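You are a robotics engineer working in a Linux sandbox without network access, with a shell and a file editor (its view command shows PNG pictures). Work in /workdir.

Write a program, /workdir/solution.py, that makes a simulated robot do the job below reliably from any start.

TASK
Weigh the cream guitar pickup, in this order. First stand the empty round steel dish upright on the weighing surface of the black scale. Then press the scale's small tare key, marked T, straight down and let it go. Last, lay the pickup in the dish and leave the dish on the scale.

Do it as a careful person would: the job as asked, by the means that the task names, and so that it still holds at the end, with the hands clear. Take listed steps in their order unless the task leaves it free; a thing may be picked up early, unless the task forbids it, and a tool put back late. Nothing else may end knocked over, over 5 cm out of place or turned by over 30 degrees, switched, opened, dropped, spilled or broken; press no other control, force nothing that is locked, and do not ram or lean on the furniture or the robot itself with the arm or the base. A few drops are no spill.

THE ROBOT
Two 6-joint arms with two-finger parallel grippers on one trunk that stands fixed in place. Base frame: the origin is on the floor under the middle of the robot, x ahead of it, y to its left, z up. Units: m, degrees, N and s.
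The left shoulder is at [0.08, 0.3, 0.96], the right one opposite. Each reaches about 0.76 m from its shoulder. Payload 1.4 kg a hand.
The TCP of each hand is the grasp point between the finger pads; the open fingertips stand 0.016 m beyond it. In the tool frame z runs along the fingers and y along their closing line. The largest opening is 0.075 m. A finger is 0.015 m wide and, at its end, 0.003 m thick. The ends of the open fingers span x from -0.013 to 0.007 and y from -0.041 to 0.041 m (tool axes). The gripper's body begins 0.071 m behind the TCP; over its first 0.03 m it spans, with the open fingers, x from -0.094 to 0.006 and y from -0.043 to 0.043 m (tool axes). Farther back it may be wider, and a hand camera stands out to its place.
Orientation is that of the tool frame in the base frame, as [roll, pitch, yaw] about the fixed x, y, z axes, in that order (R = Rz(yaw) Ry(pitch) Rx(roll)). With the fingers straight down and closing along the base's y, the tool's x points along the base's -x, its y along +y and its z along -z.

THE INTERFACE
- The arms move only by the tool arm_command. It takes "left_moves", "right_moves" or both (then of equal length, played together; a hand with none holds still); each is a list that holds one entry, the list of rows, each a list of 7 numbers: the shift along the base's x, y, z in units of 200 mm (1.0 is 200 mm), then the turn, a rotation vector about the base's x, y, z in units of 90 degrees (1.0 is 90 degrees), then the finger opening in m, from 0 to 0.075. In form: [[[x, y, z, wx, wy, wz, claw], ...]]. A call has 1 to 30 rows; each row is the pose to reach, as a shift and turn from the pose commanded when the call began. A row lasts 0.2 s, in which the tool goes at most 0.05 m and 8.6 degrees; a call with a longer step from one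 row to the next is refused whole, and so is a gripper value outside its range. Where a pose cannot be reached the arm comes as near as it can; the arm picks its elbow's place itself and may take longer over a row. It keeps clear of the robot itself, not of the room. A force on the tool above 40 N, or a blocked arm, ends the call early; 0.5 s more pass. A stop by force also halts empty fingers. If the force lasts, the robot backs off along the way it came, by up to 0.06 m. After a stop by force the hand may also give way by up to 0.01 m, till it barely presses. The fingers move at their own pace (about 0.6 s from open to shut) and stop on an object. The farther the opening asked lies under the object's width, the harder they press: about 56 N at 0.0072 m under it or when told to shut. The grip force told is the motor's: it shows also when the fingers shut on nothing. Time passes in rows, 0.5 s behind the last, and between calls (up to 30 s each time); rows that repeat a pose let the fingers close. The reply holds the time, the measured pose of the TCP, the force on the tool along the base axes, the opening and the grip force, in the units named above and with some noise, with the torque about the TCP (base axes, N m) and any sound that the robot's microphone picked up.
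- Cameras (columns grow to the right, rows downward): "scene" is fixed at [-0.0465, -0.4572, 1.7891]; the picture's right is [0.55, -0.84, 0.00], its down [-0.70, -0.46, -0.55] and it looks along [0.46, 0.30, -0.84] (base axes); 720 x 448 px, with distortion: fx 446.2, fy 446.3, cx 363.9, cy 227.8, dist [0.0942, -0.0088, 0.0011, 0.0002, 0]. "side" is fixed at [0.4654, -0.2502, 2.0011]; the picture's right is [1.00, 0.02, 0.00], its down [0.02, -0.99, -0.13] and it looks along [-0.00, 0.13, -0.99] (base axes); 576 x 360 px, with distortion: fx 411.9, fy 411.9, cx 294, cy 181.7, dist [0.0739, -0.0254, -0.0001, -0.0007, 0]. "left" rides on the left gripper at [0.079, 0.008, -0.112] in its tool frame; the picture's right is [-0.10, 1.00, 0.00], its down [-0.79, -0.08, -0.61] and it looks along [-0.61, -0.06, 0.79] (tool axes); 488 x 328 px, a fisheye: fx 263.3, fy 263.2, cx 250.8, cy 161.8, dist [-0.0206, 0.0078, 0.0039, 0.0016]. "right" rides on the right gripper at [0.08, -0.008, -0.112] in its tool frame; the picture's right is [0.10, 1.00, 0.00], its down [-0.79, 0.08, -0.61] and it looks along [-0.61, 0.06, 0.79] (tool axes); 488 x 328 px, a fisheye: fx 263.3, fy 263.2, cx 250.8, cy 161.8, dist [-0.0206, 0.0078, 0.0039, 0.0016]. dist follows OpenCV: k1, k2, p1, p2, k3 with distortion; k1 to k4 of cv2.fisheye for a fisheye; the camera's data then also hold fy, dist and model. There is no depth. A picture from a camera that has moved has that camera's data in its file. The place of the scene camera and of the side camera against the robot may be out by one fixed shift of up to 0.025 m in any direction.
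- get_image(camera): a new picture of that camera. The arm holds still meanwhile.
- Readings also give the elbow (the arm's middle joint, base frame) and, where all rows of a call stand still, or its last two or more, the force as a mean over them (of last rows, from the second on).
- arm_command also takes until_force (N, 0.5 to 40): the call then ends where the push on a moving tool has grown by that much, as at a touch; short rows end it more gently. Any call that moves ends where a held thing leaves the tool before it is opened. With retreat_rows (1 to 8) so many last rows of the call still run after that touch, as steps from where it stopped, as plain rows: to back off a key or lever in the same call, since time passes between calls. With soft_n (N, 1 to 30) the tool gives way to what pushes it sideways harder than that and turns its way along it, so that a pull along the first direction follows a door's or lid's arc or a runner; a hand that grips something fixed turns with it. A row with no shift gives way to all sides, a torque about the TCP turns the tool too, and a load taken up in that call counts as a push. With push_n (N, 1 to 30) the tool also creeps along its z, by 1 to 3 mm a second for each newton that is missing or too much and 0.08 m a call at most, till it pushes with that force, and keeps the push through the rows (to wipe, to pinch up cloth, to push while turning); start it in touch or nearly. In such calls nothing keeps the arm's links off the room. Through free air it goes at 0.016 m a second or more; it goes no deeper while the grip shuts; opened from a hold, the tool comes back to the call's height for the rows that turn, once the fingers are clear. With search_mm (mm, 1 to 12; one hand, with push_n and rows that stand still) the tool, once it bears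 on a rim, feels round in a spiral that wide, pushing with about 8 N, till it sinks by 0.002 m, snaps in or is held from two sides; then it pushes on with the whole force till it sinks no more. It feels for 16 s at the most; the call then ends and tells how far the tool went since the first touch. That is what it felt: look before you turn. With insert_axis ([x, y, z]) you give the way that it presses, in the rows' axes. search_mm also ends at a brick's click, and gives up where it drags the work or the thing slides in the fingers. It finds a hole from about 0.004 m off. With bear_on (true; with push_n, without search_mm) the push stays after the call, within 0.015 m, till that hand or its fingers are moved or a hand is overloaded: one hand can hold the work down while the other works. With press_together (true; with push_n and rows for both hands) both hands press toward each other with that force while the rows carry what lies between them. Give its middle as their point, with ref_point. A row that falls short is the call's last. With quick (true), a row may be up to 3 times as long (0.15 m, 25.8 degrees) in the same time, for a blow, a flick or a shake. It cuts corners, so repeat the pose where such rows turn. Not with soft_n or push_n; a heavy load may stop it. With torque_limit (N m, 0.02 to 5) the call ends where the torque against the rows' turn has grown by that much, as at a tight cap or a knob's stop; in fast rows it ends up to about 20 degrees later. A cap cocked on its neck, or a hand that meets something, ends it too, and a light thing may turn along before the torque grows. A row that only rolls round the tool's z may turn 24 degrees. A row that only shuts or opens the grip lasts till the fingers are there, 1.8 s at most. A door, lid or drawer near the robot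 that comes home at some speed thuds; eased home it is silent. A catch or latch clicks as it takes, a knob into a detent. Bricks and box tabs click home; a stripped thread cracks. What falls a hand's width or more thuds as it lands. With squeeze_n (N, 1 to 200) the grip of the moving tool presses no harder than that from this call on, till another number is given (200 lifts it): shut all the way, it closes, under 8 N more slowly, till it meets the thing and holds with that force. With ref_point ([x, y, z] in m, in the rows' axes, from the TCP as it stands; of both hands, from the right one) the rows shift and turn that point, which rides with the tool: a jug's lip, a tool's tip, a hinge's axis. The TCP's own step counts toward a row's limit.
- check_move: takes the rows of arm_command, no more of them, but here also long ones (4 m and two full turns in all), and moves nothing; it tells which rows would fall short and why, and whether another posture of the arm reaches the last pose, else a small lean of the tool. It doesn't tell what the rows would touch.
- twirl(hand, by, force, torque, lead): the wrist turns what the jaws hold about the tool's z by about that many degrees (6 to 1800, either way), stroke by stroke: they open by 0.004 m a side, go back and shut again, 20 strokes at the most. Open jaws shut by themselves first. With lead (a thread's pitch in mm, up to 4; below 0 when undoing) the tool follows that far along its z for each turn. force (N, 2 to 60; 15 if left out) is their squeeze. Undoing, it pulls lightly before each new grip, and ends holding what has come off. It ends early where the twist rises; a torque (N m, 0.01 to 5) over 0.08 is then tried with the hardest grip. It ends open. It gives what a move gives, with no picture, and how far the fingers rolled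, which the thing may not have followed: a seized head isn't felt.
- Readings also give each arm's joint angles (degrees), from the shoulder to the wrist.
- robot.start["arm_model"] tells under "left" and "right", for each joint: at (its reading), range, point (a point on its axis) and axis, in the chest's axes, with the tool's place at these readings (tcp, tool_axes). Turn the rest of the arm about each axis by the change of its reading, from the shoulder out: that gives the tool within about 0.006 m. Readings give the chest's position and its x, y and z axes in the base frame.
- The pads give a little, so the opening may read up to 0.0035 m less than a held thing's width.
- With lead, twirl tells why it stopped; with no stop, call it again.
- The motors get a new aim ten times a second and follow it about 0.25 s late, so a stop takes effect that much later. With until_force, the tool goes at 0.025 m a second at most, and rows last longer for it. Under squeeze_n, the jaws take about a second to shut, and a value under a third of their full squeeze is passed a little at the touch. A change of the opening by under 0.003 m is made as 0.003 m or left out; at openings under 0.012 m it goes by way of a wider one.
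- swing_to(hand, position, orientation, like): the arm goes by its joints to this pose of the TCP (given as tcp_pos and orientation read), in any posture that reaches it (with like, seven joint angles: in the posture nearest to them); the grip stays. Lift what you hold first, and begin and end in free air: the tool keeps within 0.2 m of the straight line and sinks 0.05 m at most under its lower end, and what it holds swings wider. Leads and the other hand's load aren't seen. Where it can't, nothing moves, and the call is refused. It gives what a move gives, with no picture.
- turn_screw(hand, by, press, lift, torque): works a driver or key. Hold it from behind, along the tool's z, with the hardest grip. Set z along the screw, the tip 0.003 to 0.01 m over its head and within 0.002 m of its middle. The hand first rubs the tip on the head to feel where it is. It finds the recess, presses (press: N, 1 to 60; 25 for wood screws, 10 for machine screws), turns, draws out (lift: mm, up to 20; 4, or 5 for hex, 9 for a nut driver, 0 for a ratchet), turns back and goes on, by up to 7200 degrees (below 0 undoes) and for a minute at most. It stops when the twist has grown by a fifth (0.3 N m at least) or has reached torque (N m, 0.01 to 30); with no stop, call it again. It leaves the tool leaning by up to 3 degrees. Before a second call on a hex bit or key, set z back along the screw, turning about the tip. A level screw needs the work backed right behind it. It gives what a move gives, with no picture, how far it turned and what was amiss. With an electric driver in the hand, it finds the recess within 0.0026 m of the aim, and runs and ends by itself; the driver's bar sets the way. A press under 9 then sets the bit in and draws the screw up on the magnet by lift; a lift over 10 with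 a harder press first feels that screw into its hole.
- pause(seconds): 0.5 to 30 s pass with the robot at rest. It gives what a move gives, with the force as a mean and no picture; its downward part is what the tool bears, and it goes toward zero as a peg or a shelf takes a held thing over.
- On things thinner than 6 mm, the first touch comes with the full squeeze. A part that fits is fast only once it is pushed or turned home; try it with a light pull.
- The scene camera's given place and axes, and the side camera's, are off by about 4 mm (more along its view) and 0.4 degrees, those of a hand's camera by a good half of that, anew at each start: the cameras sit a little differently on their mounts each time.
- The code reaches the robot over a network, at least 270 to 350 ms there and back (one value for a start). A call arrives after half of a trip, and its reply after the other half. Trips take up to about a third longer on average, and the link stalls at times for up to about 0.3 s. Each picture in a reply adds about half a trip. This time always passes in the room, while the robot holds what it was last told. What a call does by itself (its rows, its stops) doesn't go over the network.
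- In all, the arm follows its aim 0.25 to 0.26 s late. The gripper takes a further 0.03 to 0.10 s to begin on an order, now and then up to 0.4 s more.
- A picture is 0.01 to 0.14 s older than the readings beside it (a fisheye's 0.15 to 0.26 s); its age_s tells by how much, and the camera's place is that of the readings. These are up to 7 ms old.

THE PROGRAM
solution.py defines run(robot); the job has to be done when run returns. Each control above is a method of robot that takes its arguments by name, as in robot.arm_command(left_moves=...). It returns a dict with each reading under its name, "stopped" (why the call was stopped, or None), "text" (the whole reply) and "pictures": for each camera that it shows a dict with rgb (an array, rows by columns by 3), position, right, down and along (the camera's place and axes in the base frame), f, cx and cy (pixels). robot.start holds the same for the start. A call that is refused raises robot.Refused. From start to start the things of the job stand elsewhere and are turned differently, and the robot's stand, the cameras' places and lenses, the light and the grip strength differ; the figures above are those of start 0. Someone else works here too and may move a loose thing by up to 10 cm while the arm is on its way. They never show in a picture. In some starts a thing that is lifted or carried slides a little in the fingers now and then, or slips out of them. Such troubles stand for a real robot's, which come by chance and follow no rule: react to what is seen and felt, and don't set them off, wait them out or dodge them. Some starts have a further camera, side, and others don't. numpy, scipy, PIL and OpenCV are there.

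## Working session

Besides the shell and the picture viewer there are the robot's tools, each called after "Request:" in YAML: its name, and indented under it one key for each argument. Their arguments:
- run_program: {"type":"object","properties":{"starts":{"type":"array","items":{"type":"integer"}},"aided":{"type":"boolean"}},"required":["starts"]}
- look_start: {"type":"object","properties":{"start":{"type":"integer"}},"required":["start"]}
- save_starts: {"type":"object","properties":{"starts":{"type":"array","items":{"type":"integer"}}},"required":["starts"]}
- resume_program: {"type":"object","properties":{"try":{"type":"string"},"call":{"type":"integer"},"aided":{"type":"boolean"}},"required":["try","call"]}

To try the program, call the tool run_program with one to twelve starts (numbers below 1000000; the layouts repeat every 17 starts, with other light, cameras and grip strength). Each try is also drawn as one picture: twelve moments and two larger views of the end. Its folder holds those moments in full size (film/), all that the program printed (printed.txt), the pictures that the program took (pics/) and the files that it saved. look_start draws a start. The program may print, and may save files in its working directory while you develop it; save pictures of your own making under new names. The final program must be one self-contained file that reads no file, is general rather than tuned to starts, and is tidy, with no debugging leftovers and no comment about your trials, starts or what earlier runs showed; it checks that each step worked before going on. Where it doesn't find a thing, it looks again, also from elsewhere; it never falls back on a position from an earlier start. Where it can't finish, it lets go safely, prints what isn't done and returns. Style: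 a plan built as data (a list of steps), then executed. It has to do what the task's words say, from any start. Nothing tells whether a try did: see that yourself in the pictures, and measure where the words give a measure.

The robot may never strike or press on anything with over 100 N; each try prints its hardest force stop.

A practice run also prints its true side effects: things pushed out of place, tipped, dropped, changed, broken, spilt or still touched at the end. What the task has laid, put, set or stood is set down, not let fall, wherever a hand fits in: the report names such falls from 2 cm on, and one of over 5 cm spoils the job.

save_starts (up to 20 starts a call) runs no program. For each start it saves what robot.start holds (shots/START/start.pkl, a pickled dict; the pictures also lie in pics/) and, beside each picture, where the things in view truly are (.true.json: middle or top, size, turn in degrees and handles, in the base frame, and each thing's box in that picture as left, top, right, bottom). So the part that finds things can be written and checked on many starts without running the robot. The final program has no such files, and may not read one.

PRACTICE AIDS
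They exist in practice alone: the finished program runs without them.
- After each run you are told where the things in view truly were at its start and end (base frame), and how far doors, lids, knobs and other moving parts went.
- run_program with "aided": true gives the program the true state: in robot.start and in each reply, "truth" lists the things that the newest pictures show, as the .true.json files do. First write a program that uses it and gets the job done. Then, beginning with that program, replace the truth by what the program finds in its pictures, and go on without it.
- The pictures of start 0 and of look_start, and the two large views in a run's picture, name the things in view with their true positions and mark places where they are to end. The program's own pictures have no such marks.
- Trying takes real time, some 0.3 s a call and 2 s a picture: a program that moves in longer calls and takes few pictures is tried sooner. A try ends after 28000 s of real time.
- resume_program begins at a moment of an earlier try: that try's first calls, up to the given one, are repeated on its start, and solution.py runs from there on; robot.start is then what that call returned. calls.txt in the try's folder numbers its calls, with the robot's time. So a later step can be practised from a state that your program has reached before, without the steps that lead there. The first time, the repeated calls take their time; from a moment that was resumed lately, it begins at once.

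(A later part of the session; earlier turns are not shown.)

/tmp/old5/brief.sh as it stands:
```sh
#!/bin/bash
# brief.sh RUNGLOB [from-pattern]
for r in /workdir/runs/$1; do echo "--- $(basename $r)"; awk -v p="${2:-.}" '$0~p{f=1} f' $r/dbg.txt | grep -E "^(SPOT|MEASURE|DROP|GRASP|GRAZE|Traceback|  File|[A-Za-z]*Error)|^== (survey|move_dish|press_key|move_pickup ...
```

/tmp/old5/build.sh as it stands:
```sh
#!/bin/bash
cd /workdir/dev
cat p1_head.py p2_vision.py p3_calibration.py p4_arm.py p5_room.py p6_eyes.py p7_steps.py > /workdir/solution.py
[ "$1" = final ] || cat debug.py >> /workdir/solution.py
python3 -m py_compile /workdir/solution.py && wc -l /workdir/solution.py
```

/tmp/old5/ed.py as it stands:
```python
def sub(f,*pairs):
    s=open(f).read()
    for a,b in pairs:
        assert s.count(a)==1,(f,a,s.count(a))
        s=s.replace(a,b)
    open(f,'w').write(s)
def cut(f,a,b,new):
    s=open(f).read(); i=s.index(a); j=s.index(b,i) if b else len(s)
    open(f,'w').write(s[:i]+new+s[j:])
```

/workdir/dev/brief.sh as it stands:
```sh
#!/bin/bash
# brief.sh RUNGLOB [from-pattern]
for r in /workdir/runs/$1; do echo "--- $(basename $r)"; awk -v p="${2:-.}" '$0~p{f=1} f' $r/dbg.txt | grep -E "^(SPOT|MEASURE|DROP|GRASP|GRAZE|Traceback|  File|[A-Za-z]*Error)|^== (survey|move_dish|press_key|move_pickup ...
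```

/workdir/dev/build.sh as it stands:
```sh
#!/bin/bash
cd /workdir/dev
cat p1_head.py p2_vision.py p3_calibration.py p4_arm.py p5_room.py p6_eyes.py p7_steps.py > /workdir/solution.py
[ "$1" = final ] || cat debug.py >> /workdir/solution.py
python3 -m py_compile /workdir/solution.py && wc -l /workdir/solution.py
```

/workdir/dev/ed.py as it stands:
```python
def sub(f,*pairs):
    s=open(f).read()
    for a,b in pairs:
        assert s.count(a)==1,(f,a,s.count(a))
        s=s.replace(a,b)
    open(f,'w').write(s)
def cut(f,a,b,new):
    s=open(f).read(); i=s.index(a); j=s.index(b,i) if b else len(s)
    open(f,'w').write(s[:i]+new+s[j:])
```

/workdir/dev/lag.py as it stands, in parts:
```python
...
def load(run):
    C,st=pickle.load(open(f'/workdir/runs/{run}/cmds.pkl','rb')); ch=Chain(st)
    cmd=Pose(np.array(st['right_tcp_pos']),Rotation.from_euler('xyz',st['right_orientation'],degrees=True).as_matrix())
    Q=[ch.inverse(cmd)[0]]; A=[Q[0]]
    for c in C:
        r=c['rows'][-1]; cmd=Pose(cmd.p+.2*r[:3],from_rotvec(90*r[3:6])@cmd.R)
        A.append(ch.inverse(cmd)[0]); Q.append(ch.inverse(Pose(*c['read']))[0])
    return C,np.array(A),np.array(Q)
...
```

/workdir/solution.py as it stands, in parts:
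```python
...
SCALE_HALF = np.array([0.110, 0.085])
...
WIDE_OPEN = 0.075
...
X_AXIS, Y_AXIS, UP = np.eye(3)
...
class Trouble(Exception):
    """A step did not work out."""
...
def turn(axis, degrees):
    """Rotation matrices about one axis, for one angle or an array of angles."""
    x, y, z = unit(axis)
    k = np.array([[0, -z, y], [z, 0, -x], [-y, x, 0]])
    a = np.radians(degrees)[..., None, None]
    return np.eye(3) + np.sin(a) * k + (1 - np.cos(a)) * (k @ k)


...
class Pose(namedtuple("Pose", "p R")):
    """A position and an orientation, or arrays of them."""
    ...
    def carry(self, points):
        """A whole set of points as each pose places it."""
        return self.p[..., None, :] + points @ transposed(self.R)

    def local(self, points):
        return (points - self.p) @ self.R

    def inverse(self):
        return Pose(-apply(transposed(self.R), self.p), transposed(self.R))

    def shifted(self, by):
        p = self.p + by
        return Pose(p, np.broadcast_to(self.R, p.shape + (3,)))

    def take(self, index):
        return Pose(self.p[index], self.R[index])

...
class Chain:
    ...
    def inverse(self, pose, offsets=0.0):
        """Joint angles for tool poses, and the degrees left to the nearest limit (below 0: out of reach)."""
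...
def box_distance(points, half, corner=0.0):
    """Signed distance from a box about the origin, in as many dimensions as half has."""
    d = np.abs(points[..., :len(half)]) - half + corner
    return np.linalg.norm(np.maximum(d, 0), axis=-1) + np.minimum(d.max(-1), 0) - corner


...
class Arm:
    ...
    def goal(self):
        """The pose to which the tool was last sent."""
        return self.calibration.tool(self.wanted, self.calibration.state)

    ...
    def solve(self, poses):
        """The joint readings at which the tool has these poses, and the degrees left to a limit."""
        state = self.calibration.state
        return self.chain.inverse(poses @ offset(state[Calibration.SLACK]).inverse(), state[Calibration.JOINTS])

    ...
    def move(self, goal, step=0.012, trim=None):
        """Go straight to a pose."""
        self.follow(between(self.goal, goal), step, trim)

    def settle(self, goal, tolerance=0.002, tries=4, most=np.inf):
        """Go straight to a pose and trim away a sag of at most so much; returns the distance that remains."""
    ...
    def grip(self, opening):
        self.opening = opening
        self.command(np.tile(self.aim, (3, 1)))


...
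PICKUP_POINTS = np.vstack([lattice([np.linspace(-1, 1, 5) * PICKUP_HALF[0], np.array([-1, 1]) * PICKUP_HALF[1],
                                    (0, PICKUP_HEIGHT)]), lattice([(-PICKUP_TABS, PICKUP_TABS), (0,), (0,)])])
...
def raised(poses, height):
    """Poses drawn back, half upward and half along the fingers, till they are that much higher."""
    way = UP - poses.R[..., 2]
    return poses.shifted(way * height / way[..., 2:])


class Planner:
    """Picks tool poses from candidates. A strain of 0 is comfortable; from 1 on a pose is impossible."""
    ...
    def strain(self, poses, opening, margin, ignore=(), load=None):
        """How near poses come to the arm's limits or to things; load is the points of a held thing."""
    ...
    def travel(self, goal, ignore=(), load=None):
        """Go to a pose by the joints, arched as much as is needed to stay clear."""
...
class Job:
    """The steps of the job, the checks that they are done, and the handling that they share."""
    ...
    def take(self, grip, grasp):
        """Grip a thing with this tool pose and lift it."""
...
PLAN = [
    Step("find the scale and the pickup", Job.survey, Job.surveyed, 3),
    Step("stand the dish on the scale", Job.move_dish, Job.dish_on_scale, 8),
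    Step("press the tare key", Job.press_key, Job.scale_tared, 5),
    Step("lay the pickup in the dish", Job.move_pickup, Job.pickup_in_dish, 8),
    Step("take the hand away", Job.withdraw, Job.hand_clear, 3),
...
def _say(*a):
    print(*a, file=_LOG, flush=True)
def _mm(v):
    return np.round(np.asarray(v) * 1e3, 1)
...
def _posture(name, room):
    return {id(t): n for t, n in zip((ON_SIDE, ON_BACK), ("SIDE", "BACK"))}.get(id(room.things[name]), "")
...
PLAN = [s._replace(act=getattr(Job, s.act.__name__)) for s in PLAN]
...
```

```bash
cd /workdir/dev; cat > hook_tumble.py <<'E'


# ======== development only: drop the pickup again and again, rolled about its length, to test the recovery
_JOB, _DONE = [], []
_rng = np.random.default_rng()
_take = Job.take
def _take2(job, grip, grasp):
    _take(job, grip, grasp)
    if grip.name != "pickup": return
    _say(f"DROP-TOOK gap {job.arm.gap*1e3:.1f}")
    if len(_DONE) >= _N: return
    _DONE.append(1)
    arm, room, hold = job.arm, job.room, job.load.hold
    n, posture = 12000, _posture("pickup", room)
    mid = np.column_stack([_rng.uniform(0.52, 0.7, n), _rng.uniform(-0.45, 0.0, n), room.bench + _rng.uniform(0.025, 0.075, n)])
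    if len(_DONE) == _N and _DISH:
        mid = room.poses["dish"].p + np.column_stack([_rng.uniform(-.03, .03, n), _rng.uniform(-.03, .03, n), _rng.uniform(0.04, 0.09, n)])
    roll = _rng.choice([-1, 1], n) * _rng.uniform(*{"": (82, 105), "SIDE": (0, 8), "BACK": (0, 8) if _rng.random() < .4 else (80, 100)}[posture], n)
    poses = Pose(mid, turn(UP, _rng.uniform(0, 360, n)) @ turn(X_AXIS, roll)) @ Pose(-UP * (0.018 if posture == "SIDE" else 0.009), np.eye(3)) @ hold
    ok = job.planner.strain(poses, WIDE_OPEN, 0.006, ["pickup"], hold.inverse().carry(PICKUP_POINTS)) < 0.4
    if not (len(_DONE) == _N and _DISH):
        ok &= box_distance(room.poses["scale"].local(mid), SCALE_HALF) > 0.04
        ok &= mid[:, 0] < room.depth - 0.02
    ok &= np.abs(arm.solve(poses)[0] - arm.joints).max(-1) < 130
    if not ok.any(): return _say("DROP impossible")
    k = np.argmax(ok * (mid[:, 0] - 3 * mid[:, 2] + 4 + _rng.uniform(0, .1, n)))
    _say(f"DROP at {_mm(mid[k])} roll {roll[k]:.0f} of {ok.sum()}")
    arm.move(raised(arm.goal, 0.04)); job.planner.travel(poses.take(k).shifted(UP * 0.05), ["pickup"], hold.inverse().carry(PICKUP_POINTS)); arm.settle(poses.take(k), 0.004)
    arm.grip(min(arm.gap + 0.02, WIDE_OPEN)); arm.move(arm.goal.shifted(UP * 0.04), 0.012, np.zeros(6)); arm.grip(0.0)
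    raise Trouble("dropped")
Job.take = _take2
_grasp = Planner.pickup_grasp
def _grasp2(pl, pickup, dish):
    thing = pl.room.things["pickup"]
    if _rng.random() < 0.7:
        pl.room.things["pickup"] = thing._replace(pinches=thing.pinches[1:])
        out = _grasp(pl, pickup, dish); pl.room.things["pickup"] = thing
        if out[1] < 4: return out
    return _grasp(pl, pickup, dish)
Planner.pickup_grasp = _grasp2
PLAN[3] = PLAN[3]._replace(tries=16)
_print = print
def print(*a):
    if "dropped" not in a[0]: _print(*a)
E
./build.sh; cat hook_tumble.py >> ../solution.py; echo '_N, _DISH = 8, True' >> ../solution.py; python3 -c "
import sys; sys.path.insert(0,'/workdir'); import os; os.chdir('/tmp'); import solution"
```

```text
1577 /workdir/solution.py
```

Request:
run_program:
  starts: [169,170,171,176]
  aided: true

```text
start 169: the program crashed; ended at 0 s after 0 calls; force stops 0; side effects: none; picture: runs/026_start169/film.png
truly, at the start (base frame, m): steel parts dish middle [0.57, -0.362, 0.921], turned -96.0 degrees; bench scale pan top [0.664, -0.02, 0.918], turned -90.0 degrees; bench scale tare button middle [0.56, -0.075, 0.919], slid to -0.0 (shut 0.0, open 0.002); cream humbucker pickup middle [0.693, -0.285, 0.909], turned 90.0 degrees; parts dish top [0.57, -0.362, 0.914], turned -96.0 degrees; bench scale middle [0.646, -0.02, 0.909], turned -90.0 degrees
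truly, at the end (base frame, m): steel parts dish middle [0.57, -0.362, 0.921], turned -96.0 degrees; bench scale pan top [0.664, -0.02, 0.918], turned -90.0 degrees; bench scale tare button middle [0.56, -0.075, 0.919], slid to -0.0 (shut 0.0, open 0.002); cream humbucker pickup middle [0.693, -0.285, 0.909], turned 90.0 degrees; parts dish top [0.57, -0.362, 0.914], turned -96.0 degrees; bench scale middle [0.646, -0.02, 0.909], turned -90.0 degrees
truly, parts that move: bench scale tare button slides from 0 (shut) to 2 (open) mm: -0 at the start, -0 to -0 on the way, -0 at the end
Traceback (most recent call last):
  File "solution.py", line 1566, in run
    _run(_Robot(robot))
    ~~~~^^^^^^^^^^^^^^^
  File "solution.py", line 1479, in run
    if not attempt(job, step.name, step.act):
           ~~~~~~~^^^^^^^^^^^^^^^^^^^^^^^^^^
  File "solution.py", line 1461, in attempt
    action(job)
    ~~~~~~^^^^^
  File "solution.py", line 1552, in g
    _say(f"== {name}")
    ~~~~^^^^^^^^^^^^^^
  File "solution.py", line 1490, in _say
    print(*a, file=_LOG, flush=True)
    ~~~~~^^^^^^^^^^^^^^^^^^^^^^^^^^^
TypeError: print() got an unexpected keyword argument 'file'

During handling of the above exception, another exception occurred:

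Traceback (most recent call last):
  File "solution.py", line 1568, in run
    _say(_tb.format_exc()); print("CRASH", _tb.format_exc()[-300:])
    ~~~~^^^^^^^^^^^^^^^^^^
  File "solution.py", line 1490, in _say
    print(*a, file=_LOG, flush=True)
    ~~~~~^^^^^^^^^^^^^^^^^^^^^^^^^^^
TypeError: print() got an unexpected keyword argument 'file'

start 170: the program crashed; ended at 0 s after 0 calls; force stops 0; side effects: none; picture: runs/026_start170/film.png
truly, at the start (base frame, m): steel parts dish middle [0.529, -0.377, 0.921], turned -102.0 degrees; bench scale pan top [0.608, 0.03, 0.918], turned -90.0 degrees; bench scale tare button middle [0.504, -0.025, 0.919], slid to -0.0 (shut 0.0, open 0.002); cream humbucker pickup middle [0.644, -0.17, 0.909], turned 64.0 degrees; parts dish top [0.529, -0.377, 0.914], turned -102.0 degrees; bench scale middle [0.59, 0.03, 0.909], turned -90.0 degrees
truly, at the end (base frame, m): steel parts dish middle [0.529, -0.377, 0.921], turned -102.0 degrees; bench scale pan top [0.608, 0.03, 0.918], turned -90.0 degrees; bench scale tare button middle [0.504, -0.025, 0.919], slid to -0.0 (shut 0.0, open 0.002); cream humbucker pickup middle [0.644, -0.17, 0.909], turned 64.0 degrees; parts dish top [0.529, -0.377, 0.914], turned -102.0 degrees; bench scale middle [0.59, 0.03, 0.909], turned -90.0 degrees
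truly, parts that move: bench scale tare button slides from 0 (shut) to 2 (open) mm: -0 at the start, -0 to -0 on the way, -0 at the end
Traceback (most recent call last):
  File "solution.py", line 1566, in run
    _run(_Robot(robot))
    ~~~~^^^^^^^^^^^^^^^
  File "solution.py", line 1479, in run
    if not attempt(job, step.name, step.act):
           ~~~~~~~^^^^^^^^^^^^^^^^^^^^^^^^^^
  File "solution.py", line 1461, in attempt
    action(job)
    ~~~~~~^^^^^
  File "solution.py", line 1552, in g
    _say(f"== {name}")
    ~~~~^^^^^^^^^^^^^^
  File "solution.py", line 1490, in _say
    print(*a, file=_LOG, flush=True)
    ~~~~~^^^^^^^^^^^^^^^^^^^^^^^^^^^
TypeError: print() got an unexpected keyword argument 'file'

During handling of the above exception, another exception occurred:

Traceback (most recent call last):
  File "solution.py", line 1568, in run
    _say(_tb.format_exc()); print("CRASH", _tb.format_exc()[-300:])
    ~~~~^^^^^^^^^^^^^^^^^^
  File "solution.py", line 1490, in _say
    print(*a, file=_LOG, flush=True)
    ~~~~~^^^^^^^^^^^^^^^^^^^^^^^^^^^
TypeError: print() got an unexpected keyword argument 'file'

start 171: the program crashed; ended at 0 s after 0 calls; force stops 0; side effects: none; picture: runs/026_start171/film.png
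truly, at the start (base frame, m): steel parts dish middle [0.636, -0.367, 0.921], turned -14.0 degrees; bench scale pan top [0.608, 0.016, 0.918], turned -90.0 degrees; bench scale tare button middle [0.504, -0.039, 0.919], slid to -0.0 (shut 0.0, open 0.002); cream humbucker pickup middle [0.687, -0.21, 0.909], turned 98.0 degrees; parts dish top [0.636, -0.367, 0.914], turned -14.0 degrees; bench scale middle [0.59, 0.016, 0.909], turned -90.0 degrees
truly, at the end (base frame, m): steel parts dish middle [0.636, -0.367, 0.921], turned -14.0 degrees; bench scale pan top [0.608, 0.016, 0.918], turned -90.0 degrees; bench scale tare button middle [0.504, -0.039, 0.919], slid to -0.0 (shut 0.0, open 0.002); cream humbucker pickup middle [0.687, -0.21, 0.909], turned 98.0 degrees; parts dish top [0.636, -0.367, 0.914], turned -14.0 degrees; bench scale middle [0.59, 0.016, 0.909], turned -90.0 degrees
truly, parts that move: bench scale tare button slides from 0 (shut) to 2 (open) mm: -0 at the start, -0 to -0 on the way, -0 at the end
Traceback (most recent call last):
  File "solution.py", line 1566, in run
    _run(_Robot(robot))
    ~~~~^^^^^^^^^^^^^^^
  File "solution.py", line 1479, in run
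    if not attempt(job, step.name, step.act):
           ~~~~~~~^^^^^^^^^^^^^^^^^^^^^^^^^^
  File "solution.py", line 1461, in attempt
    action(job)
    ~~~~~~^^^^^
  File "solution.py", line 1552, in g
    _say(f"== {name}")
    ~~~~^^^^^^^^^^^^^^
  File "solution.py", line 1490, in _say
    print(*a, file=_LOG, flush=True)
    ~~~~~^^^^^^^^^^^^^^^^^^^^^^^^^^^
TypeError: print() got an unexpected keyword argument 'file'

During handling of the above exception, another exception occurred:

Traceback (most recent call last):
  File "solution.py", line 1568, in run
    _say(_tb.format_exc()); print("CRASH", _tb.format_exc()[-300:])
    ~~~~^^^^^^^^^^^^^^^^^^
  File "solution.py", line 1490, in _say
    print(*a, file=_LOG, flush=True)
    ~~~~~^^^^^^^^^^^^^^^^^^^^^^^^^^^
TypeError: print() got an unexpected keyword argument 'file'

start 176: the program crashed; ended at 0 s after 0 calls; force stops 0; side effects: none; picture: runs/026_start176/film.png
truly, at the start (base frame, m): steel parts dish middle [0.628, -0.339, 0.921], turned -91.0 degrees; bench scale pan top [0.608, 0.014, 0.918], turned -90.0 degrees; bench scale tare button middle [0.504, -0.041, 0.919], slid to -0.0 (shut 0.0, open 0.002); cream humbucker pickup middle [0.692, -0.163, 0.909], turned -100.0 degrees; parts dish top [0.628, -0.339, 0.914], turned -91.0 degrees; bench scale middle [0.59, 0.014, 0.909], turned -90.0 degrees; black control knob middle [0.794, -0.265, 0.993], turned -180.0 degrees; amber control knob middle [0.795, -0.362, 0.993], turned -180.0 degrees; bottom left parts cabinet drawer middle [0.813, -0.264, 0.929], slid to 0.0 (shut 0.0, open 0.125); bottom second parts cabinet drawer middle [0.813, -0.361, 0.929], slid to 0.0 (shut 0.0, open 0.125); third left parts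 cabinet drawer middle [0.813, -0.264, 1.002], slid to 0.0 (shut 0.0, open 0.125); third second parts cabinet drawer middle [0.813, -0.361, 1.002], slid to 0.0 (shut 0.0, open 0.125); potentiometer middle [0.794, -0.265, 1.073], turned 180.0 degrees; right cupboard door middle [0.457, -0.425, 0.47], turned to 0.0 degrees (shut 0.0, open 105.0); potentiometer middle [0.794, -0.362, 1.073], turned 180.0 degrees; tremolo spring middle [0.8, -0.482, 0.916], turned -171.0 degrees
truly, at the end (base frame, m): steel parts dish middle [0.628, -0.339, 0.921], turned -91.0 degrees; bench scale pan top [0.608, 0.014, 0.918], turned -90.0 degrees; bench scale tare button middle [0.504, -0.041, 0.919], slid to -0.0 (shut 0.0, open 0.002); cream humbucker pickup middle [0.692, -0.163, 0.909], turned -100.0 degrees; parts dish top [0.628, -0.339, 0.914], turned -91.0 degrees; bench scale middle [0.59, 0.014, 0.909], turned -90.0 degrees; black control knob middle [0.794, -0.265, 0.993], turned -180.0 degrees; amber control knob middle [0.795, -0.362, 0.993], turned -180.0 degrees; bottom left parts cabinet drawer middle [0.813, -0.264, 0.929], slid to 0.0 (shut 0.0, open 0.125); bottom second parts cabinet drawer middle [0.813, -0.361, 0.929], slid to 0.0 (shut 0.0, open 0.125); third left parts cabinet drawer middle [0.813, -0.264, 1.002], slid to 0.0 (shut 0.0, open 0.125); third second parts cabinet drawer middle [0.813, -0.361, 1.002], slid to 0.0 (shut 0.0, open 0.125); potentiometer middle [0.794, -0.265, 1.073], turned 180.0 degrees; right cupboard door middle [0.457, -0.425, 0.47], turned to 0.0 degrees (shut 0.0, open 105.0); potentiometer middle [0.794, -0.362, 1.073], turned 180.0 degrees; tremolo spring middle [0.8, -0.482, 0.916], turned -171.0 degrees
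truly, parts that move: bench scale tare button slides from 0 (shut) to 2 (open) mm: -0 at the start, -0 to -0 on the way, -0 at the end; bottom left parts cabinet drawer slides from 0 (shut) to 125 (open) mm: 0 at the start, 0 to 0 on the way, 0 at the end; bottom second parts cabinet drawer slides from 0 (shut) to 125 (open) mm: 0 at the start, 0 to 0 on the way, 0 at the end; third left parts cabinet drawer slides from 0 (shut) to 125 (open) mm: 0 at the start, 0 to 0 on the way, 0 at the end; third second parts cabinet drawer slides from 0 (shut) to 125 (open) mm: 0 at the start, 0 to 0 on the way, 0 at the end; right cupboard door turns from 0 (shut) to 105 (open) degrees: 0 at the start, 0 to 0 on the way, 0 at the end
Traceback (most recent call last):
  File "solution.py", line 1566, in run
    _run(_Robot(robot))
    ~~~~^^^^^^^^^^^^^^^
  File "solution.py", line 1479, in run
    if not attempt(job, step.name, step.act):
           ~~~~~~~^^^^^^^^^^^^^^^^^^^^^^^^^^
  File "solution.py", line 1461, in attempt
    action(job)
    ~~~~~~^^^^^
  File "solution.py", line 1552, in g
    _say(f"== {name}")
    ~~~~^^^^^^^^^^^^^^
  File "solution.py", line 1490, in _say
    print(*a, file=_LOG, flush=True)
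    ~~~~~^^^^^^^^^^^^^^^^^^^^^^^^^^^
TypeError: print() got an unexpected keyword argument 'file'

During handling of the above exception, another exception occurred:

Traceback (most recent call last):
  File "solution.py", line 1568, in run
    _say(_tb.format_exc()); print("CRASH", _tb.format_exc()[-300:])
    ~~~~^^^^^^^^^^^^^^^^^^
  File "solution.py", line 1490, in _say
    print(*a, file=_LOG, flush=True)
    ~~~~~^^^^^^^^^^^^^^^^^^^^^^^^^^^
TypeError: print() got an unexpected keyword argument 'file'
```

```bash
cd /workdir/dev; ./brief.sh "026_*" "== move_pickup" | grep -v " dish \|dropped$\|GRAZE\|cost inf" | sed -E 's/pickup //; s/ tilt 0.0//; s/ +/ /g' | uniq -c | cut -c6-110
```

```text
 1 --- 026_start169
 1 --- 026_start170
 1 --- 026_start171
 1 --- 026_start176
```

```bash
cd /workdir/dev; python3 - <<'E'
from ed import *
cut('hook_tumble.py','_print = print',None,'')
E
./build.sh; cat hook_tumble.py >> ../solution.py; echo '_N, _DISH = 8, True' >> ../solution.py; python3 -c "
import sys; sys.path.insert(0,'/workdir'); import os; os.chdir('/tmp'); import solution"
```

```text
1577 /workdir/solution.py
```

Request:
run_program:
  starts: [169,170,171,176]
  aided: true

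```text
start 169: the program ran to its end; ended at 285 s after 97 calls; force stops 0; side effects: none; picture: runs/027_start169/film.png
truly, at the start (base frame, m): steel parts dish middle [0.57, -0.362, 0.921], turned -96.0 degrees; bench scale pan top [0.664, -0.02, 0.918], turned -90.0 degrees; bench scale tare button middle [0.56, -0.075, 0.919], slid to -0.0 (shut 0.0, open 0.002); cream humbucker pickup middle [0.693, -0.285, 0.909], turned 90.0 degrees; parts dish top [0.57, -0.362, 0.914], turned -96.0 degrees; bench scale middle [0.646, -0.02, 0.909], turned -90.0 degrees
truly, at the end (base frame, m): steel parts dish middle [0.585, -0.282, 0.921], turned -95.0 degrees; bench scale pan top [0.664, -0.02, 0.918], turned -90.0 degrees; bench scale tare button middle [0.56, -0.075, 0.919], slid to -0.0 (shut 0.0, open 0.002); cream humbucker pickup middle [0.693, -0.285, 0.909], turned 90.0 degrees; parts dish top [0.585, -0.282, 0.914], turned -95.0 degrees; potentiometer middle [0.794, -0.362, 1.073], turned 180.0 degrees; amber control knob middle [0.795, -0.362, 0.993], turned -180.0 degrees; bench scale middle [0.646, -0.02, 0.909], turned -90.0 degrees; potentiometer middle [0.794, -0.265, 1.073], turned 180.0 degrees; black control knob middle [0.794, -0.265, 0.993], turned -180.0 degrees; third second parts cabinet drawer middle [0.813, -0.361, 1.002], slid to 0.0 (shut 0.0, open 0.125); second second parts cabinet drawer middle [0.813, -0.361, 1.075], slid to 0.0 (shut 0.0, open 0.125); third left parts cabinet drawer middle [0.813, -0.264, 1.002], slid to 0.0 (shut 0.0, open 0.125); second left parts cabinet drawer middle [0.813, -0.264, 1.075], slid to 0.0 (shut 0.0, open 0.125); bottom second parts cabinet drawer middle [0.813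, -0.361, 0.929], slid to 0.0 (shut 0.0, open 0.125); third third parts cabinet drawer middle [0.813, -0.458, 1.002], slid to 0.0 (shut 0.0, open 0.125)
truly, parts that move: bench scale tare button slides from 0 (shut) to 2 (open) mm: -0 at the start, -0 to -0 on the way, -0 at the end; third second parts cabinet drawer slides from 0 (shut) to 125 (open) mm: 0 at the start, 0 to 0 on the way, 0 at the end; second second parts cabinet drawer slides from 0 (shut) to 125 (open) mm: 0 at the start, 0 to 0 on the way, 0 at the end; third left parts cabinet drawer slides from 0 (shut) to 125 (open) mm: 0 at the start, 0 to 0 on the way, 0 at the end; second left parts cabinet drawer slides from 0 (shut) to 125 (open) mm: 0 at the start, 0 to 0 on the way, 0 at the end; bottom second parts cabinet drawer slides from 0 (shut) to 125 (open) mm: 0 at the start, 0 to 0 on the way, 0 at the end; third third parts cabinet drawer slides from 0 (shut) to 125 (open) mm: 0 at the start, 0 to 0 on the way, 0 at the end; bottom left parts cabinet drawer slides from 0 (shut) to 125 (open) mm: 0 at the start, 0 to 0 on the way, 0 at the end
Trying to find the scale and the pickup: the pickup is nowhere to be seen.
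Trying to find the scale and the pickup: the pickup is nowhere to be seen.
Trying to find the scale and the pickup: the pickup is nowhere to be seen.
Not done: find the scale and the pickup; stand the dish on the scale; press the tare key; lay the pickup in the dish

start 170: the program ran to its end; ended at 1948 s after 411 calls; force stops 0; side effects: none; picture: runs/027_start170/film.png
truly, at the start (base frame, m): steel parts dish middle [0.529, -0.377, 0.921], turned -102.0 degrees; bench scale pan top [0.608, 0.03, 0.918], turned -90.0 degrees; bench scale tare button middle [0.504, -0.025, 0.919], slid to -0.0 (shut 0.0, open 0.002); cream humbucker pickup middle [0.644, -0.17, 0.909], turned 64.0 degrees; parts dish top [0.529, -0.377, 0.914], turned -102.0 degrees; bench scale middle [0.59, 0.03, 0.909], turned -90.0 degrees
truly, at the end (base frame, m): steel parts dish middle [0.61, 0.032, 0.939], turned -20.0 degrees; bench scale pan top [0.608, 0.03, 0.918], turned -90.0 degrees; bench scale tare button middle [0.504, -0.025, 0.919], slid to -0.0 (shut 0.0, open 0.002); cream humbucker pickup middle [0.676, -0.432, 0.918], turned -14.0 degrees; parts dish top [0.61, 0.032, 0.932], turned -20.0 degrees; bench scale middle [0.59, 0.03, 0.909], turned -90.0 degrees; amber control knob middle [0.795, -0.362, 0.993], turned -180.0 degrees; black control knob middle [0.794, -0.265, 0.993], turned -180.0 degrees; neck screw middle [0.778, -0.268, 0.915], turned -171.0 degrees; third second parts cabinet drawer middle [0.813, -0.361, 1.002], slid to 0.0 (shut 0.0, open 0.125); second second parts cabinet drawer middle [0.813, -0.361, 1.075], slid to 0.0 (shut 0.0, open 0.125); third left parts cabinet drawer middle [0.813, -0.264, 1.002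], slid to 0.0 (shut 0.0, open 0.125); second left parts cabinet drawer middle [0.813, -0.264, 1.075], slid to 0.0 (shut 0.0, open 0.125); bottom second parts cabinet drawer middle [0.813, -0.361, 0.929], slid to 0.0 (shut 0.0, open 0.125); third third parts cabinet drawer middle [0.813, -0.458, 1.002], slid to 0.0 (shut 0.0, open 0.125); top second parts cabinet drawer middle [0.813, -0.361, 1.148], slid to 0.0 (shut 0.0, open 0.125)
truly, parts that move: bench scale tare button slides from 0 (shut) to 2 (open) mm: -0 at the start, -0 to 2 on the way, -0 at the end; third second parts cabinet drawer slides from 0 (shut) to 125 (open) mm: 0 at the start, 0 to 0 on the way, 0 at the end; second second parts cabinet drawer slides from 0 (shut) to 125 (open) mm: 0 at the start, 0 to 0 on the way, 0 at the end; third left parts cabinet drawer slides from 0 (shut) to 125 (open) mm: 0 at the start, 0 to 0 on the way, 0 at the end; second left parts cabinet drawer slides from 0 (shut) to 125 (open) mm: 0 at the start, 0 to 0 on the way, 0 at the end; bottom second parts cabinet drawer slides from 0 (shut) to 125 (open) mm: 0 at the start, 0 to 0 on the way, 0 at the end; bottom left parts cabinet drawer slides from 0 (shut) to 125 (open) mm: 0 at the start, 0 to 0 on the way, 0 at the end; top left parts cabinet drawer slides from 0 (shut) to 125 (open) mm: 0 at the start, 0 to 0 on the way, 0 at the end
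Trying to lay the pickup in the dish: dropped.
Trying to lay the pickup in the dish: dropped.
Trying to lay the pickup in the dish: dropped.
Trying to lay the pickup in the dish: the pickup is nowhere to be seen.
Trying to lay the pickup in the dish: dropped.
Trying to lay the pickup in the dish: dropped.
Trying to lay the pickup in the dish: dropped.
Trying to lay the pickup in the dish: dropped.
Trying to lay the pickup in the dish: dropped.
Trying to lay the pickup in the dish: the pickup is nowhere to be seen.
Trying to lay the pickup in the dish: the pickup is nowhere to be seen.
Trying to lay the pickup in the dish: the pickup is nowhere to be seen.
Trying to lay the pickup in the dish: the pickup is nowhere to be seen.
Trying to lay the pickup in the dish: the pickup is nowhere to be seen.
Trying to lay the pickup in the dish: the pickup is nowhere to be seen.
Trying to lay the pickup in the dish: the pickup is nowhere to be seen.
Not done: lay the pickup in the dish

start 171: the program ran to its end; ended at 2248 s after 403 calls; force stops 0; side effects: none; picture: runs/027_start171/film.png
truly, at the start (base frame, m): steel parts dish middle [0.636, -0.367, 0.921], turned -14.0 degrees; bench scale pan top [0.608, 0.016, 0.918], turned -90.0 degrees; bench scale tare button middle [0.504, -0.039, 0.919], slid to -0.0 (shut 0.0, open 0.002); cream humbucker pickup middle [0.687, -0.21, 0.909], turned 98.0 degrees; parts dish top [0.636, -0.367, 0.914], turned -14.0 degrees; bench scale middle [0.59, 0.016, 0.909], turned -90.0 degrees
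truly, at the end (base frame, m): steel parts dish middle [0.607, 0.019, 0.939], turned 46.0 degrees; bench scale pan top [0.608, 0.016, 0.918], turned -90.0 degrees; bench scale tare button middle [0.504, -0.039, 0.919], slid to -0.0 (shut 0.0, open 0.002); cream humbucker pickup middle [0.663, -0.196, 0.918], turned 4.0 degrees; parts dish top [0.607, 0.019, 0.932], turned 46.0 degrees; bench scale middle [0.59, 0.016, 0.909], turned -90.0 degrees; potentiometer middle [0.794, -0.362, 1.073], turned 180.0 degrees; amber control knob middle [0.795, -0.362, 0.993], turned -180.0 degrees; potentiometer middle [0.794, -0.265, 1.073], turned 180.0 degrees; black control knob middle [0.794, -0.265, 0.993], turned -180.0 degrees; neck screw middle [0.778, -0.268, 0.915], turned -171.0 degrees; third second parts cabinet drawer middle [0.813, -0.361, 1.002], slid to 0.0 (shut 0.0, open 0.125); second second parts cabinet drawer middle [0.813, -0.361, 1.075], slid to 0.0 (shut 0.0, open 0.125); third left parts cabinet drawer middle [0.813, -0.264, 1.002], slid to 0.0 (shut 0.0, open 0.125); bottom second parts cabinet drawer middle [0.813, -0.361, 0.929], slid to 0.0 (shut 0.0, open 0.125); second left parts cabinet drawer middle [0.813, -0.264, 1.075], slid to 0.0 (shut 0.0, open 0.125)
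truly, parts that move: bench scale tare button slides from 0 (shut) to 2 (open) mm: -0 at the start, -0 to 2 on the way, -0 at the end; third second parts cabinet drawer slides from 0 (shut) to 125 (open) mm: 0 at the start, 0 to 0 on the way, 0 at the end; second second parts cabinet drawer slides from 0 (shut) to 125 (open) mm: 0 at the start, 0 to 0 on the way, 0 at the end; third left parts cabinet drawer slides from 0 (shut) to 125 (open) mm: 0 at the start, 0 to 0 on the way, 0 at the end; second left parts cabinet drawer slides from 0 (shut) to 125 (open) mm: 0 at the start, 0 to 0 on the way, 0 at the end; bottom second parts cabinet drawer slides from 0 (shut) to 125 (open) mm: 0 at the start, 0 to 0 on the way, 0 at the end; bottom left parts cabinet drawer slides from 0 (shut) to 125 (open) mm: 0 at the start, 0 to 0 on the way, 0 at the end; top left parts cabinet drawer slides from 0 (shut) to 125 (open) mm: 0 at the start, 0 to 0 on the way, 0 at the end
Trying to lay the pickup in the dish: dropped.
Trying to lay the pickup in the dish: dropped.
Trying to lay the pickup in the dish: the pickup is nowhere to be seen.
Trying to lay the pickup in the dish: the pickup is nowhere to be seen.
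Trying to lay the pickup in the dish: the pickup is nowhere to be seen.
Trying to lay the pickup in the dish: the pickup is nowhere to be seen.
Trying to lay the pickup in the dish: the pickup is nowhere to be seen.
Trying to lay the pickup in the dish: the pickup is nowhere to be seen.
Trying to lay the pickup in the dish: the pickup is nowhere to be seen.
Trying to lay the pickup in the dish: the pickup is nowhere to be seen.
Trying to lay the pickup in the dish: the pickup is nowhere to be seen.
Trying to lay the pickup in the dish: the pickup is nowhere to be seen.
Trying to lay the pickup in the dish: the pickup is nowhere to be seen.
Trying to lay the pickup in the dish: the pickup is nowhere to be seen.
Trying to lay the pickup in the dish: the pickup is nowhere to be seen.
Trying to lay the pickup in the dish: the pickup is nowhere to be seen.
Not done: lay the pickup in the dish

start 176: the program ran to its end; ended at 2063 s after 359 calls; force stops 0; side effects: none; picture: runs/027_start176/film.png
truly, at the start (base frame, m): steel parts dish middle [0.628, -0.339, 0.921], turned -91.0 degrees; bench scale pan top [0.608, 0.014, 0.918], turned -90.0 degrees; bench scale tare button middle [0.504, -0.041, 0.919], slid to -0.0 (shut 0.0, open 0.002); cream humbucker pickup middle [0.692, -0.163, 0.909], turned -100.0 degrees; parts dish top [0.628, -0.339, 0.914], turned -91.0 degrees; bench scale middle [0.59, 0.014, 0.909], turned -90.0 degrees; black control knob middle [0.794, -0.265, 0.993], turned -180.0 degrees; amber control knob middle [0.795, -0.362, 0.993], turned -180.0 degrees; bottom left parts cabinet drawer middle [0.813, -0.264, 0.929], slid to 0.0 (shut 0.0, open 0.125); bottom second parts cabinet drawer middle [0.813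, -0.361, 0.929], slid to 0.0 (shut 0.0, open 0.125); third left parts cabinet drawer middle [0.813, -0.264, 1.002], slid to 0.0 (shut 0.0, open 0.125); third second parts cabinet drawer middle [0.813, -0.361, 1.002], slid to 0.0 (shut 0.0, open 0.125); potentiometer middle [0.794, -0.265, 1.073], turned 180.0 degrees; right cupboard door middle [0.457, -0.425, 0.47], turned to 0.0 degrees (shut 0.0, open 105.0); potentiometer middle [0.794, -0.362, 1.073], turned 180.0 degrees; tremolo spring middle [0.8, -0.482, 0.916], turned -171.0 degrees
truly, at the end (base frame, m): steel parts dish middle [0.608, 0.016, 0.939], turned -45.0 degrees; bench scale pan top [0.608, 0.014, 0.918], turned -90.0 degrees; bench scale tare button middle [0.504, -0.041, 0.919], slid to -0.0 (shut 0.0, open 0.002); cream humbucker pickup middle [0.675, -0.435, 0.918], turned 160.0 degrees; parts dish top [0.608, 0.016, 0.932], turned -45.0 degrees; bench scale middle [0.59, 0.014, 0.909], turned -90.0 degrees; amber control knob middle [0.795, -0.362, 0.993], turned -180.0 degrees; potentiometer middle [0.794, -0.362, 1.073], turned 180.0 degrees; potentiometer middle [0.794, -0.265, 1.073], turned 180.0 degrees; pickup height spring middle [0.801, -0.435, 1.062], turned -171.0 degrees; black control knob middle [0.794, -0.265, 0.993], turned -180.0 degrees; third second parts cabinet drawer middle [0.813, -0.361, 1.002], slid to 0.0 (shut 0.0, open 0.125); second second parts cabinet drawer middle [0.813, -0.361, 1.075], slid to 0.0 (shut 0.0, open 0.125); bottom second parts cabinet drawer middle [0.813, -0.361, 0.929], slid to 0.0 (shut 0.0, open 0.125); third third parts cabinet drawer middle [0.813, -0.458, 1.002], slid to 0.0 (shut 0.0, open 0.125); third left parts cabinet drawer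 middle [0.813, -0.264, 1.002], slid to 0.0 (shut 0.0, open 0.125)
truly, parts that move: bench scale tare button slides from 0 (shut) to 2 (open) mm: -0 at the start, -0 to 2 on the way, -0 at the end; bottom left parts cabinet drawer slides from 0 (shut) to 125 (open) mm: 0 at the start, 0 to 0 on the way, 0 at the end; bottom second parts cabinet drawer slides from 0 (shut) to 125 (open) mm: 0 at the start, 0 to 0 on the way, 0 at the end; third left parts cabinet drawer slides from 0 (shut) to 125 (open) mm: 0 at the start, 0 to 0 on the way, 0 at the end; third second parts cabinet drawer slides from 0 (shut) to 125 (open) mm: 0 at the start, 0 to 0 on the way, 0 at the end; right cupboard door turns from 0 (shut) to 105 (open) degrees: 0 at the start, 0 to 0 on the way, 0 at the end; second left parts cabinet drawer slides from 0 (shut) to 125 (open) mm: 0 at the start, 0 to 0 on the way, 0 at the end; second second parts cabinet drawer slides from 0 (shut) to 125 (open) mm: 0 at the start, 0 to 0 on the way, 0 at the end
Trying to lay the pickup in the dish: dropped.
Trying to lay the pickup in the dish: the pickup is not where it was.
Trying to lay the pickup in the dish: the pickup is not where it was.
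Trying to lay the pickup in the dish: the pickup is not where it was.
Trying to lay the pickup in the dish: dropped.
Trying to lay the pickup in the dish: the pickup is nowhere to be seen.
Trying to lay the pickup in the dish: the pickup is nowhere to be seen.
Trying to lay the pickup in the dish: the pickup is nowhere to be seen.
Trying to lay the pickup in the dish: the pickup is nowhere to be seen.
Trying to lay the pickup in the dish: the pickup is nowhere to be seen.
Trying to lay the pickup in the dish: the pickup is nowhere to be seen.
Trying to lay the pickup in the dish: the pickup is nowhere to be seen.
Trying to lay the pickup in the dish: the pickup is nowhere to be seen.
Trying to lay the pickup in the dish: the pickup is nowhere to be seen.
Trying to lay the pickup in the dish: the pickup is nowhere to be seen.
Trying to lay the pickup in the dish: the pickup is nowhere to be seen.
Not done: lay the pickup in the dish
```

```bash
cd /workdir/dev; ./brief.sh "027_*" "== move_pickup" | grep -v " dish \|dropped$\|GRAZE\|cost inf" | sed -E 's/pickup //; s/ tilt 0.0//; s/ +/ /g' | uniq -c | cut -c6-110
```

```text
 1 --- 027_start169
 1 --- 027_start170
 1 SPOT [ 653.9 -173.5 904.2] 63.2 score 0.84 ERR [-3.3 -2.7 0. ] true tilt 0
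 1 GRASP cost 2.5 opening=0.075
 1 MEASURE #56 score 0.85 [ 656.6 -173.9 904.2] ERR [-0.6 -3. 0. ] true tilt 0
 1 DROP-TOOK gap 67.5
 1 DROP at [ 626.4 -273.6 935.3] roll 86 of 132
 1 SPOT [ 623.4 -281.3 904.2] 157.6 score 0.72 SIDE ERR [-5.2 -0.3 -9. ] true tilt 91
 1 GRASP cost 1.3 opening=0.05
 1 MEASURE #80 score 0.61 [ 627.2 -282.6 904.2] ERR [-1.4 -1.6 -9. ] true tilt 91
 1 DROP-TOOK gap 18.2
 1 DROP at [ 644.9 -258.5 931.1] roll 4 of 2320
 1 SPOT [ 639.7 -262.4 904.2] 162.4 score 0.71 SIDE ERR [-6.9 -2.5 -9. ] true tilt 91
 1 GRASP cost 1.3 opening=0.05
 1 MEASURE #102 score 0.59 [ 642.2 -261. 904.2] ERR [-4.4 -1.1 -9. ] true tilt 91
 1 DROP-TOOK gap 17.8
 1 DROP at [ 648.9 -282.8 929.6] roll -1 of 2276
 9 SPOT None
 1 == move_TROUBLE the pickup is nowhere to be seen
 1 SPOT [ 646.8 -285. 904.3] 174.4 score 0.71 SIDE ERR [-7. -1.4 -9. ] true tilt 91
 1 GRASP cost 1.3 opening=0.05
 1 MEASURE #142 score 0.58 [ 644.9 -283. 904.3] ERR [-8.9 0.5 -9. ] true tilt 91
 1 DROP-TOOK gap 17.8
 1 DROP at [ 638.2 -184.3 929.4] roll 3 of 2373
 1 SPOT [ 646.7 -185.3 904.3] 157.6 score 0.75 SIDE ERR [ 0.1 -1.7 -9. ] true tilt 91
 1 GRASP cost 1.3 opening=0.05
 1 MEASURE #161 score 0.60 [ 647.6 -187.2 904.3] ERR [ 1. -3.6 -9. ] true tilt 91
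 1 DROP-TOOK gap 18.2
 1 DROP at [ 629.7 -373.2 930.2] roll -3 of 2375
 1 SPOT [ 626.1 -373.4 904.3] 153.2 score 0.76 SIDE ERR [-6.8 -0.7 -9. ] true tilt 91
 1 GRASP cost 1.3 opening=0.05
 1 MEASURE #187 score 0.58 [ 631.9 -373.9 904.3] ERR [-1. -1.3 -9. ] true tilt 91
 1 DROP-TOOK gap 18.2
 1 DROP at [ 653.1 -261.9 933.1] roll 8 of 2354
 1 SPOT [ 712.5 -257.4 904.3] 101.6 score 0.67 SIDE ERR [58.8 8.1 -9. ] true tilt 91
 1 SPOT [ 650.4 -266.9 904.3] 53.0 score 0.83 SIDE ERR [-3.4 -1.3 -9. ] true tilt 91
 1 SPOT [ 648.6 -269.3 904.3] 51.0 score 0.81 SIDE ERR [-5.2 -3.8 -9. ] true tilt 91
 1 GRASP cost 4.1 opening=0.075
 1 GRASP cost 2.3 opening=0.05
 1 MEASURE #212 score 0.73 [ 650.7 -271.5 904.3] ERR [-2.6 -5.8 -8.2] true tilt 91
 1 DROP-TOOK gap 18.2
 1 DROP at [ 650.6 -431.7 933.1] roll -3 of 2281
 1 SPOT [ 648.3 -431.3 903.4] -15.4 score 0.69 SIDE ERR [-5.5 -2.6 -9. ] true tilt 91
 1 GRASP cost 1.3 opening=0.05
 1 MEASURE #232 score 0.64 [ 644.1 -427.6 903.4] ERR [-9.7 1.1 -9. ] true tilt 91
 1 DROP-TOOK gap 18.2
 1 DROP at [597.5 -0.9 990.6] roll -8 of 4
 5 SPOT None
 1 SPOT [ 680.6 -431.9 904.1] -13.9 score 0.65 SIDE ERR [-6.4 3. -9. ] true tilt 91
 4 SPOT None
 1 == move_TROUBLE the pickup is nowhere to be seen
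 4 SPOT None
 1 SPOT [ 692.5 -441.8 903.9] 1.5 score 0.66 BACK ERR [ 5.4 -6.5 -9. ] true tilt 91
 1 SPOT None
 1 SPOT [ 679.9 -435.1 903.9] -14.6 score 0.65 SIDE ERR [-7.2 0.2 -9. ] true tilt 91
 4 SPOT None
 1 == move_TROUBLE the pickup is nowhere to be seen
 9 SPOT None
 1 == move_TROUBLE the pickup is nowhere to be seen
 9 SPOT None
 1 == move_TROUBLE the pickup is nowhere to be seen
 9 SPOT None
 1 == move_TROUBLE the pickup is nowhere to be seen
 5 SPOT None
 1 SPOT [ 679.6 -433.3 904.5] -14.0 score 0.66 SIDE ERR [-6.5 3.7 -9. ] true tilt 91
 4 SPOT None
 1 == move_TROUBLE the pickup is nowhere to be seen
 9 SPOT None
 1 == move_TROUBLE the pickup is nowhere to be seen
 1 --- 027_start171
 1 SPOT [ 680.6 -202.1 902.1] 99.3 score 0.69 ERR [-3.6 -4. 0. ] true tilt 0
 1 GRASP cost 1.6 opening=0.075
 1 MEASURE #68 score 0.78 [ 680.2 -203.6 902.1] ERR [-4. -5.4 0. ] true tilt 0
 1 DROP-TOOK gap 66.7
 1 DROP at [ 603.3 -303.7 930.3] roll 90 of 239
 1 SPOT [ 608.8 -301.4 902.1] 144.2 score 0.77 SIDE ERR [-5.3 -0.9 -9. ] true tilt 91
 1 GRASP cost 0.6 opening=0.05
 1 MEASURE #93 score 0.64 [ 611.1 -304.3 902.1] ERR [-3. -3.8 -9. ] true tilt 91
 1 DROP-TOOK gap 18.1
 1 DROP at [ 656. -185.4 927.7] roll -1 of 2340
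 9 SPOT None
 1 == move_TROUBLE the pickup is nowhere to be seen
 9 SPOT None
 1 == move_TROUBLE the pickup is nowhere to be seen
 9 SPOT None
 1 == move_TROUBLE the pickup is nowhere to be seen
 9 SPOT None
 1 == move_TROUBLE the pickup is nowhere to be seen
 9 SPOT None
 1 == move_TROUBLE the pickup is nowhere to be seen
 9 SPOT None
 1 == move_TROUBLE the pickup is nowhere to be seen
 9 SPOT None
 1 == move_TROUBLE the pickup is nowhere to be seen
 9 SPOT None
 1 == move_TROUBLE the pickup is nowhere to be seen
 9 SPOT None
 1 == move_TROUBLE the pickup is nowhere to be seen
 9 SPOT None
 1 == move_TROUBLE the pickup is nowhere to be seen
 9 SPOT None
 1 == move_TROUBLE the pickup is nowhere to be seen
 9 SPOT None
 1 == move_TROUBLE the pickup is nowhere to be seen
 9 SPOT None
 1 == move_TROUBLE the pickup is nowhere to be seen
 9 SPOT None
 1 == move_TROUBLE the pickup is nowhere to be seen
 1 --- 027_start176
 1 SPOT [ 683.9 -148.4 902.2] 80.6 score 0.75 ERR [ 3.2 -2.4 0. ] true tilt 0
 1 GRASP cost 2.2 opening=0.075
 1 MEASURE #57 score 0.78 [ 684.2 -146.6 902.2] ERR [ 3.5 -0.5 0. ] true tilt 0
 1 DROP-TOOK gap 67.1
 1 DROP at [ 629.2 -248.2 930.5] roll 92 of 179
 1 SPOT [ 628.9 -244.2 902.2] 157.6 score 0.72 SIDE ERR [-0.4 -0.3 -9. ] true tilt 91
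 1 GRASP cost 0.4 opening=0.05
 1 == move_TROUBLE the pickup is not where it was
 1 SPOT [ 629.3 -247.3 902.2] 157.0 score 0.71 SIDE ERR [-0.1 -3.4 -9. ] true tilt 91
 1 GRASP cost 0.4 opening=0.05
 1 == move_TROUBLE the pickup is not where it was
 1 SPOT [ 628.4 -246.9 902.2] 157.7 score 0.72 SIDE ERR [-0.9 -2.9 -9. ] true tilt 91
 1 GRASP cost 0.4 opening=0.05
 1 == move_TROUBLE the pickup is not where it was
 1 SPOT [ 627.7 -246.5 902.2] 157.9 score 0.73 SIDE ERR [-1.6 -2.5 -9. ] true tilt 91
 1 GRASP cost 0.4 opening=0.05
 1 MEASURE #103 score 0.52 [ 628.2 -246. 902.2] ERR [-1.1 -2.1 -9. ] true tilt 91
 1 DROP-TOOK gap 17.9
 1 DROP at [ 669.3 -417.8 927.6] roll 4 of 2560
 9 SPOT None
 1 == move_TROUBLE the pickup is nowhere to be seen
 9 SPOT None
 1 == move_TROUBLE the pickup is nowhere to be seen
 9 SPOT None
 1 == move_TROUBLE the pickup is nowhere to be seen
 9 SPOT None
 1 == move_TROUBLE the pickup is nowhere to be seen
 9 SPOT None
 1 == move_TROUBLE the pickup is nowhere to be seen
 9 SPOT None
 1 == move_TROUBLE the pickup is nowhere to be seen
 5 SPOT None
 1 SPOT [ 655.3 -411.7 904.7] -22.0 score 0.66 SIDE ERR [-12.8 4.8 -9. ] true tilt 91
 4 SPOT None
 1 == move_TROUBLE the pickup is nowhere to be seen
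 9 SPOT None
 1 == move_TROUBLE the pickup is nowhere to be seen
 9 SPOT None
 1 == move_TROUBLE the pickup is nowhere to be seen
 9 SPOT None
 1 == move_TROUBLE the pickup is nowhere to be seen
 5 SPOT None
 1 SPOT [ 655.2 -410.8 905.3] -21.7 score 0.66 SIDE ERR [-12.7 5.2 -9. ] true tilt 91
 4 SPOT None
 1 == move_TROUBLE the pickup is nowhere to be seen
```

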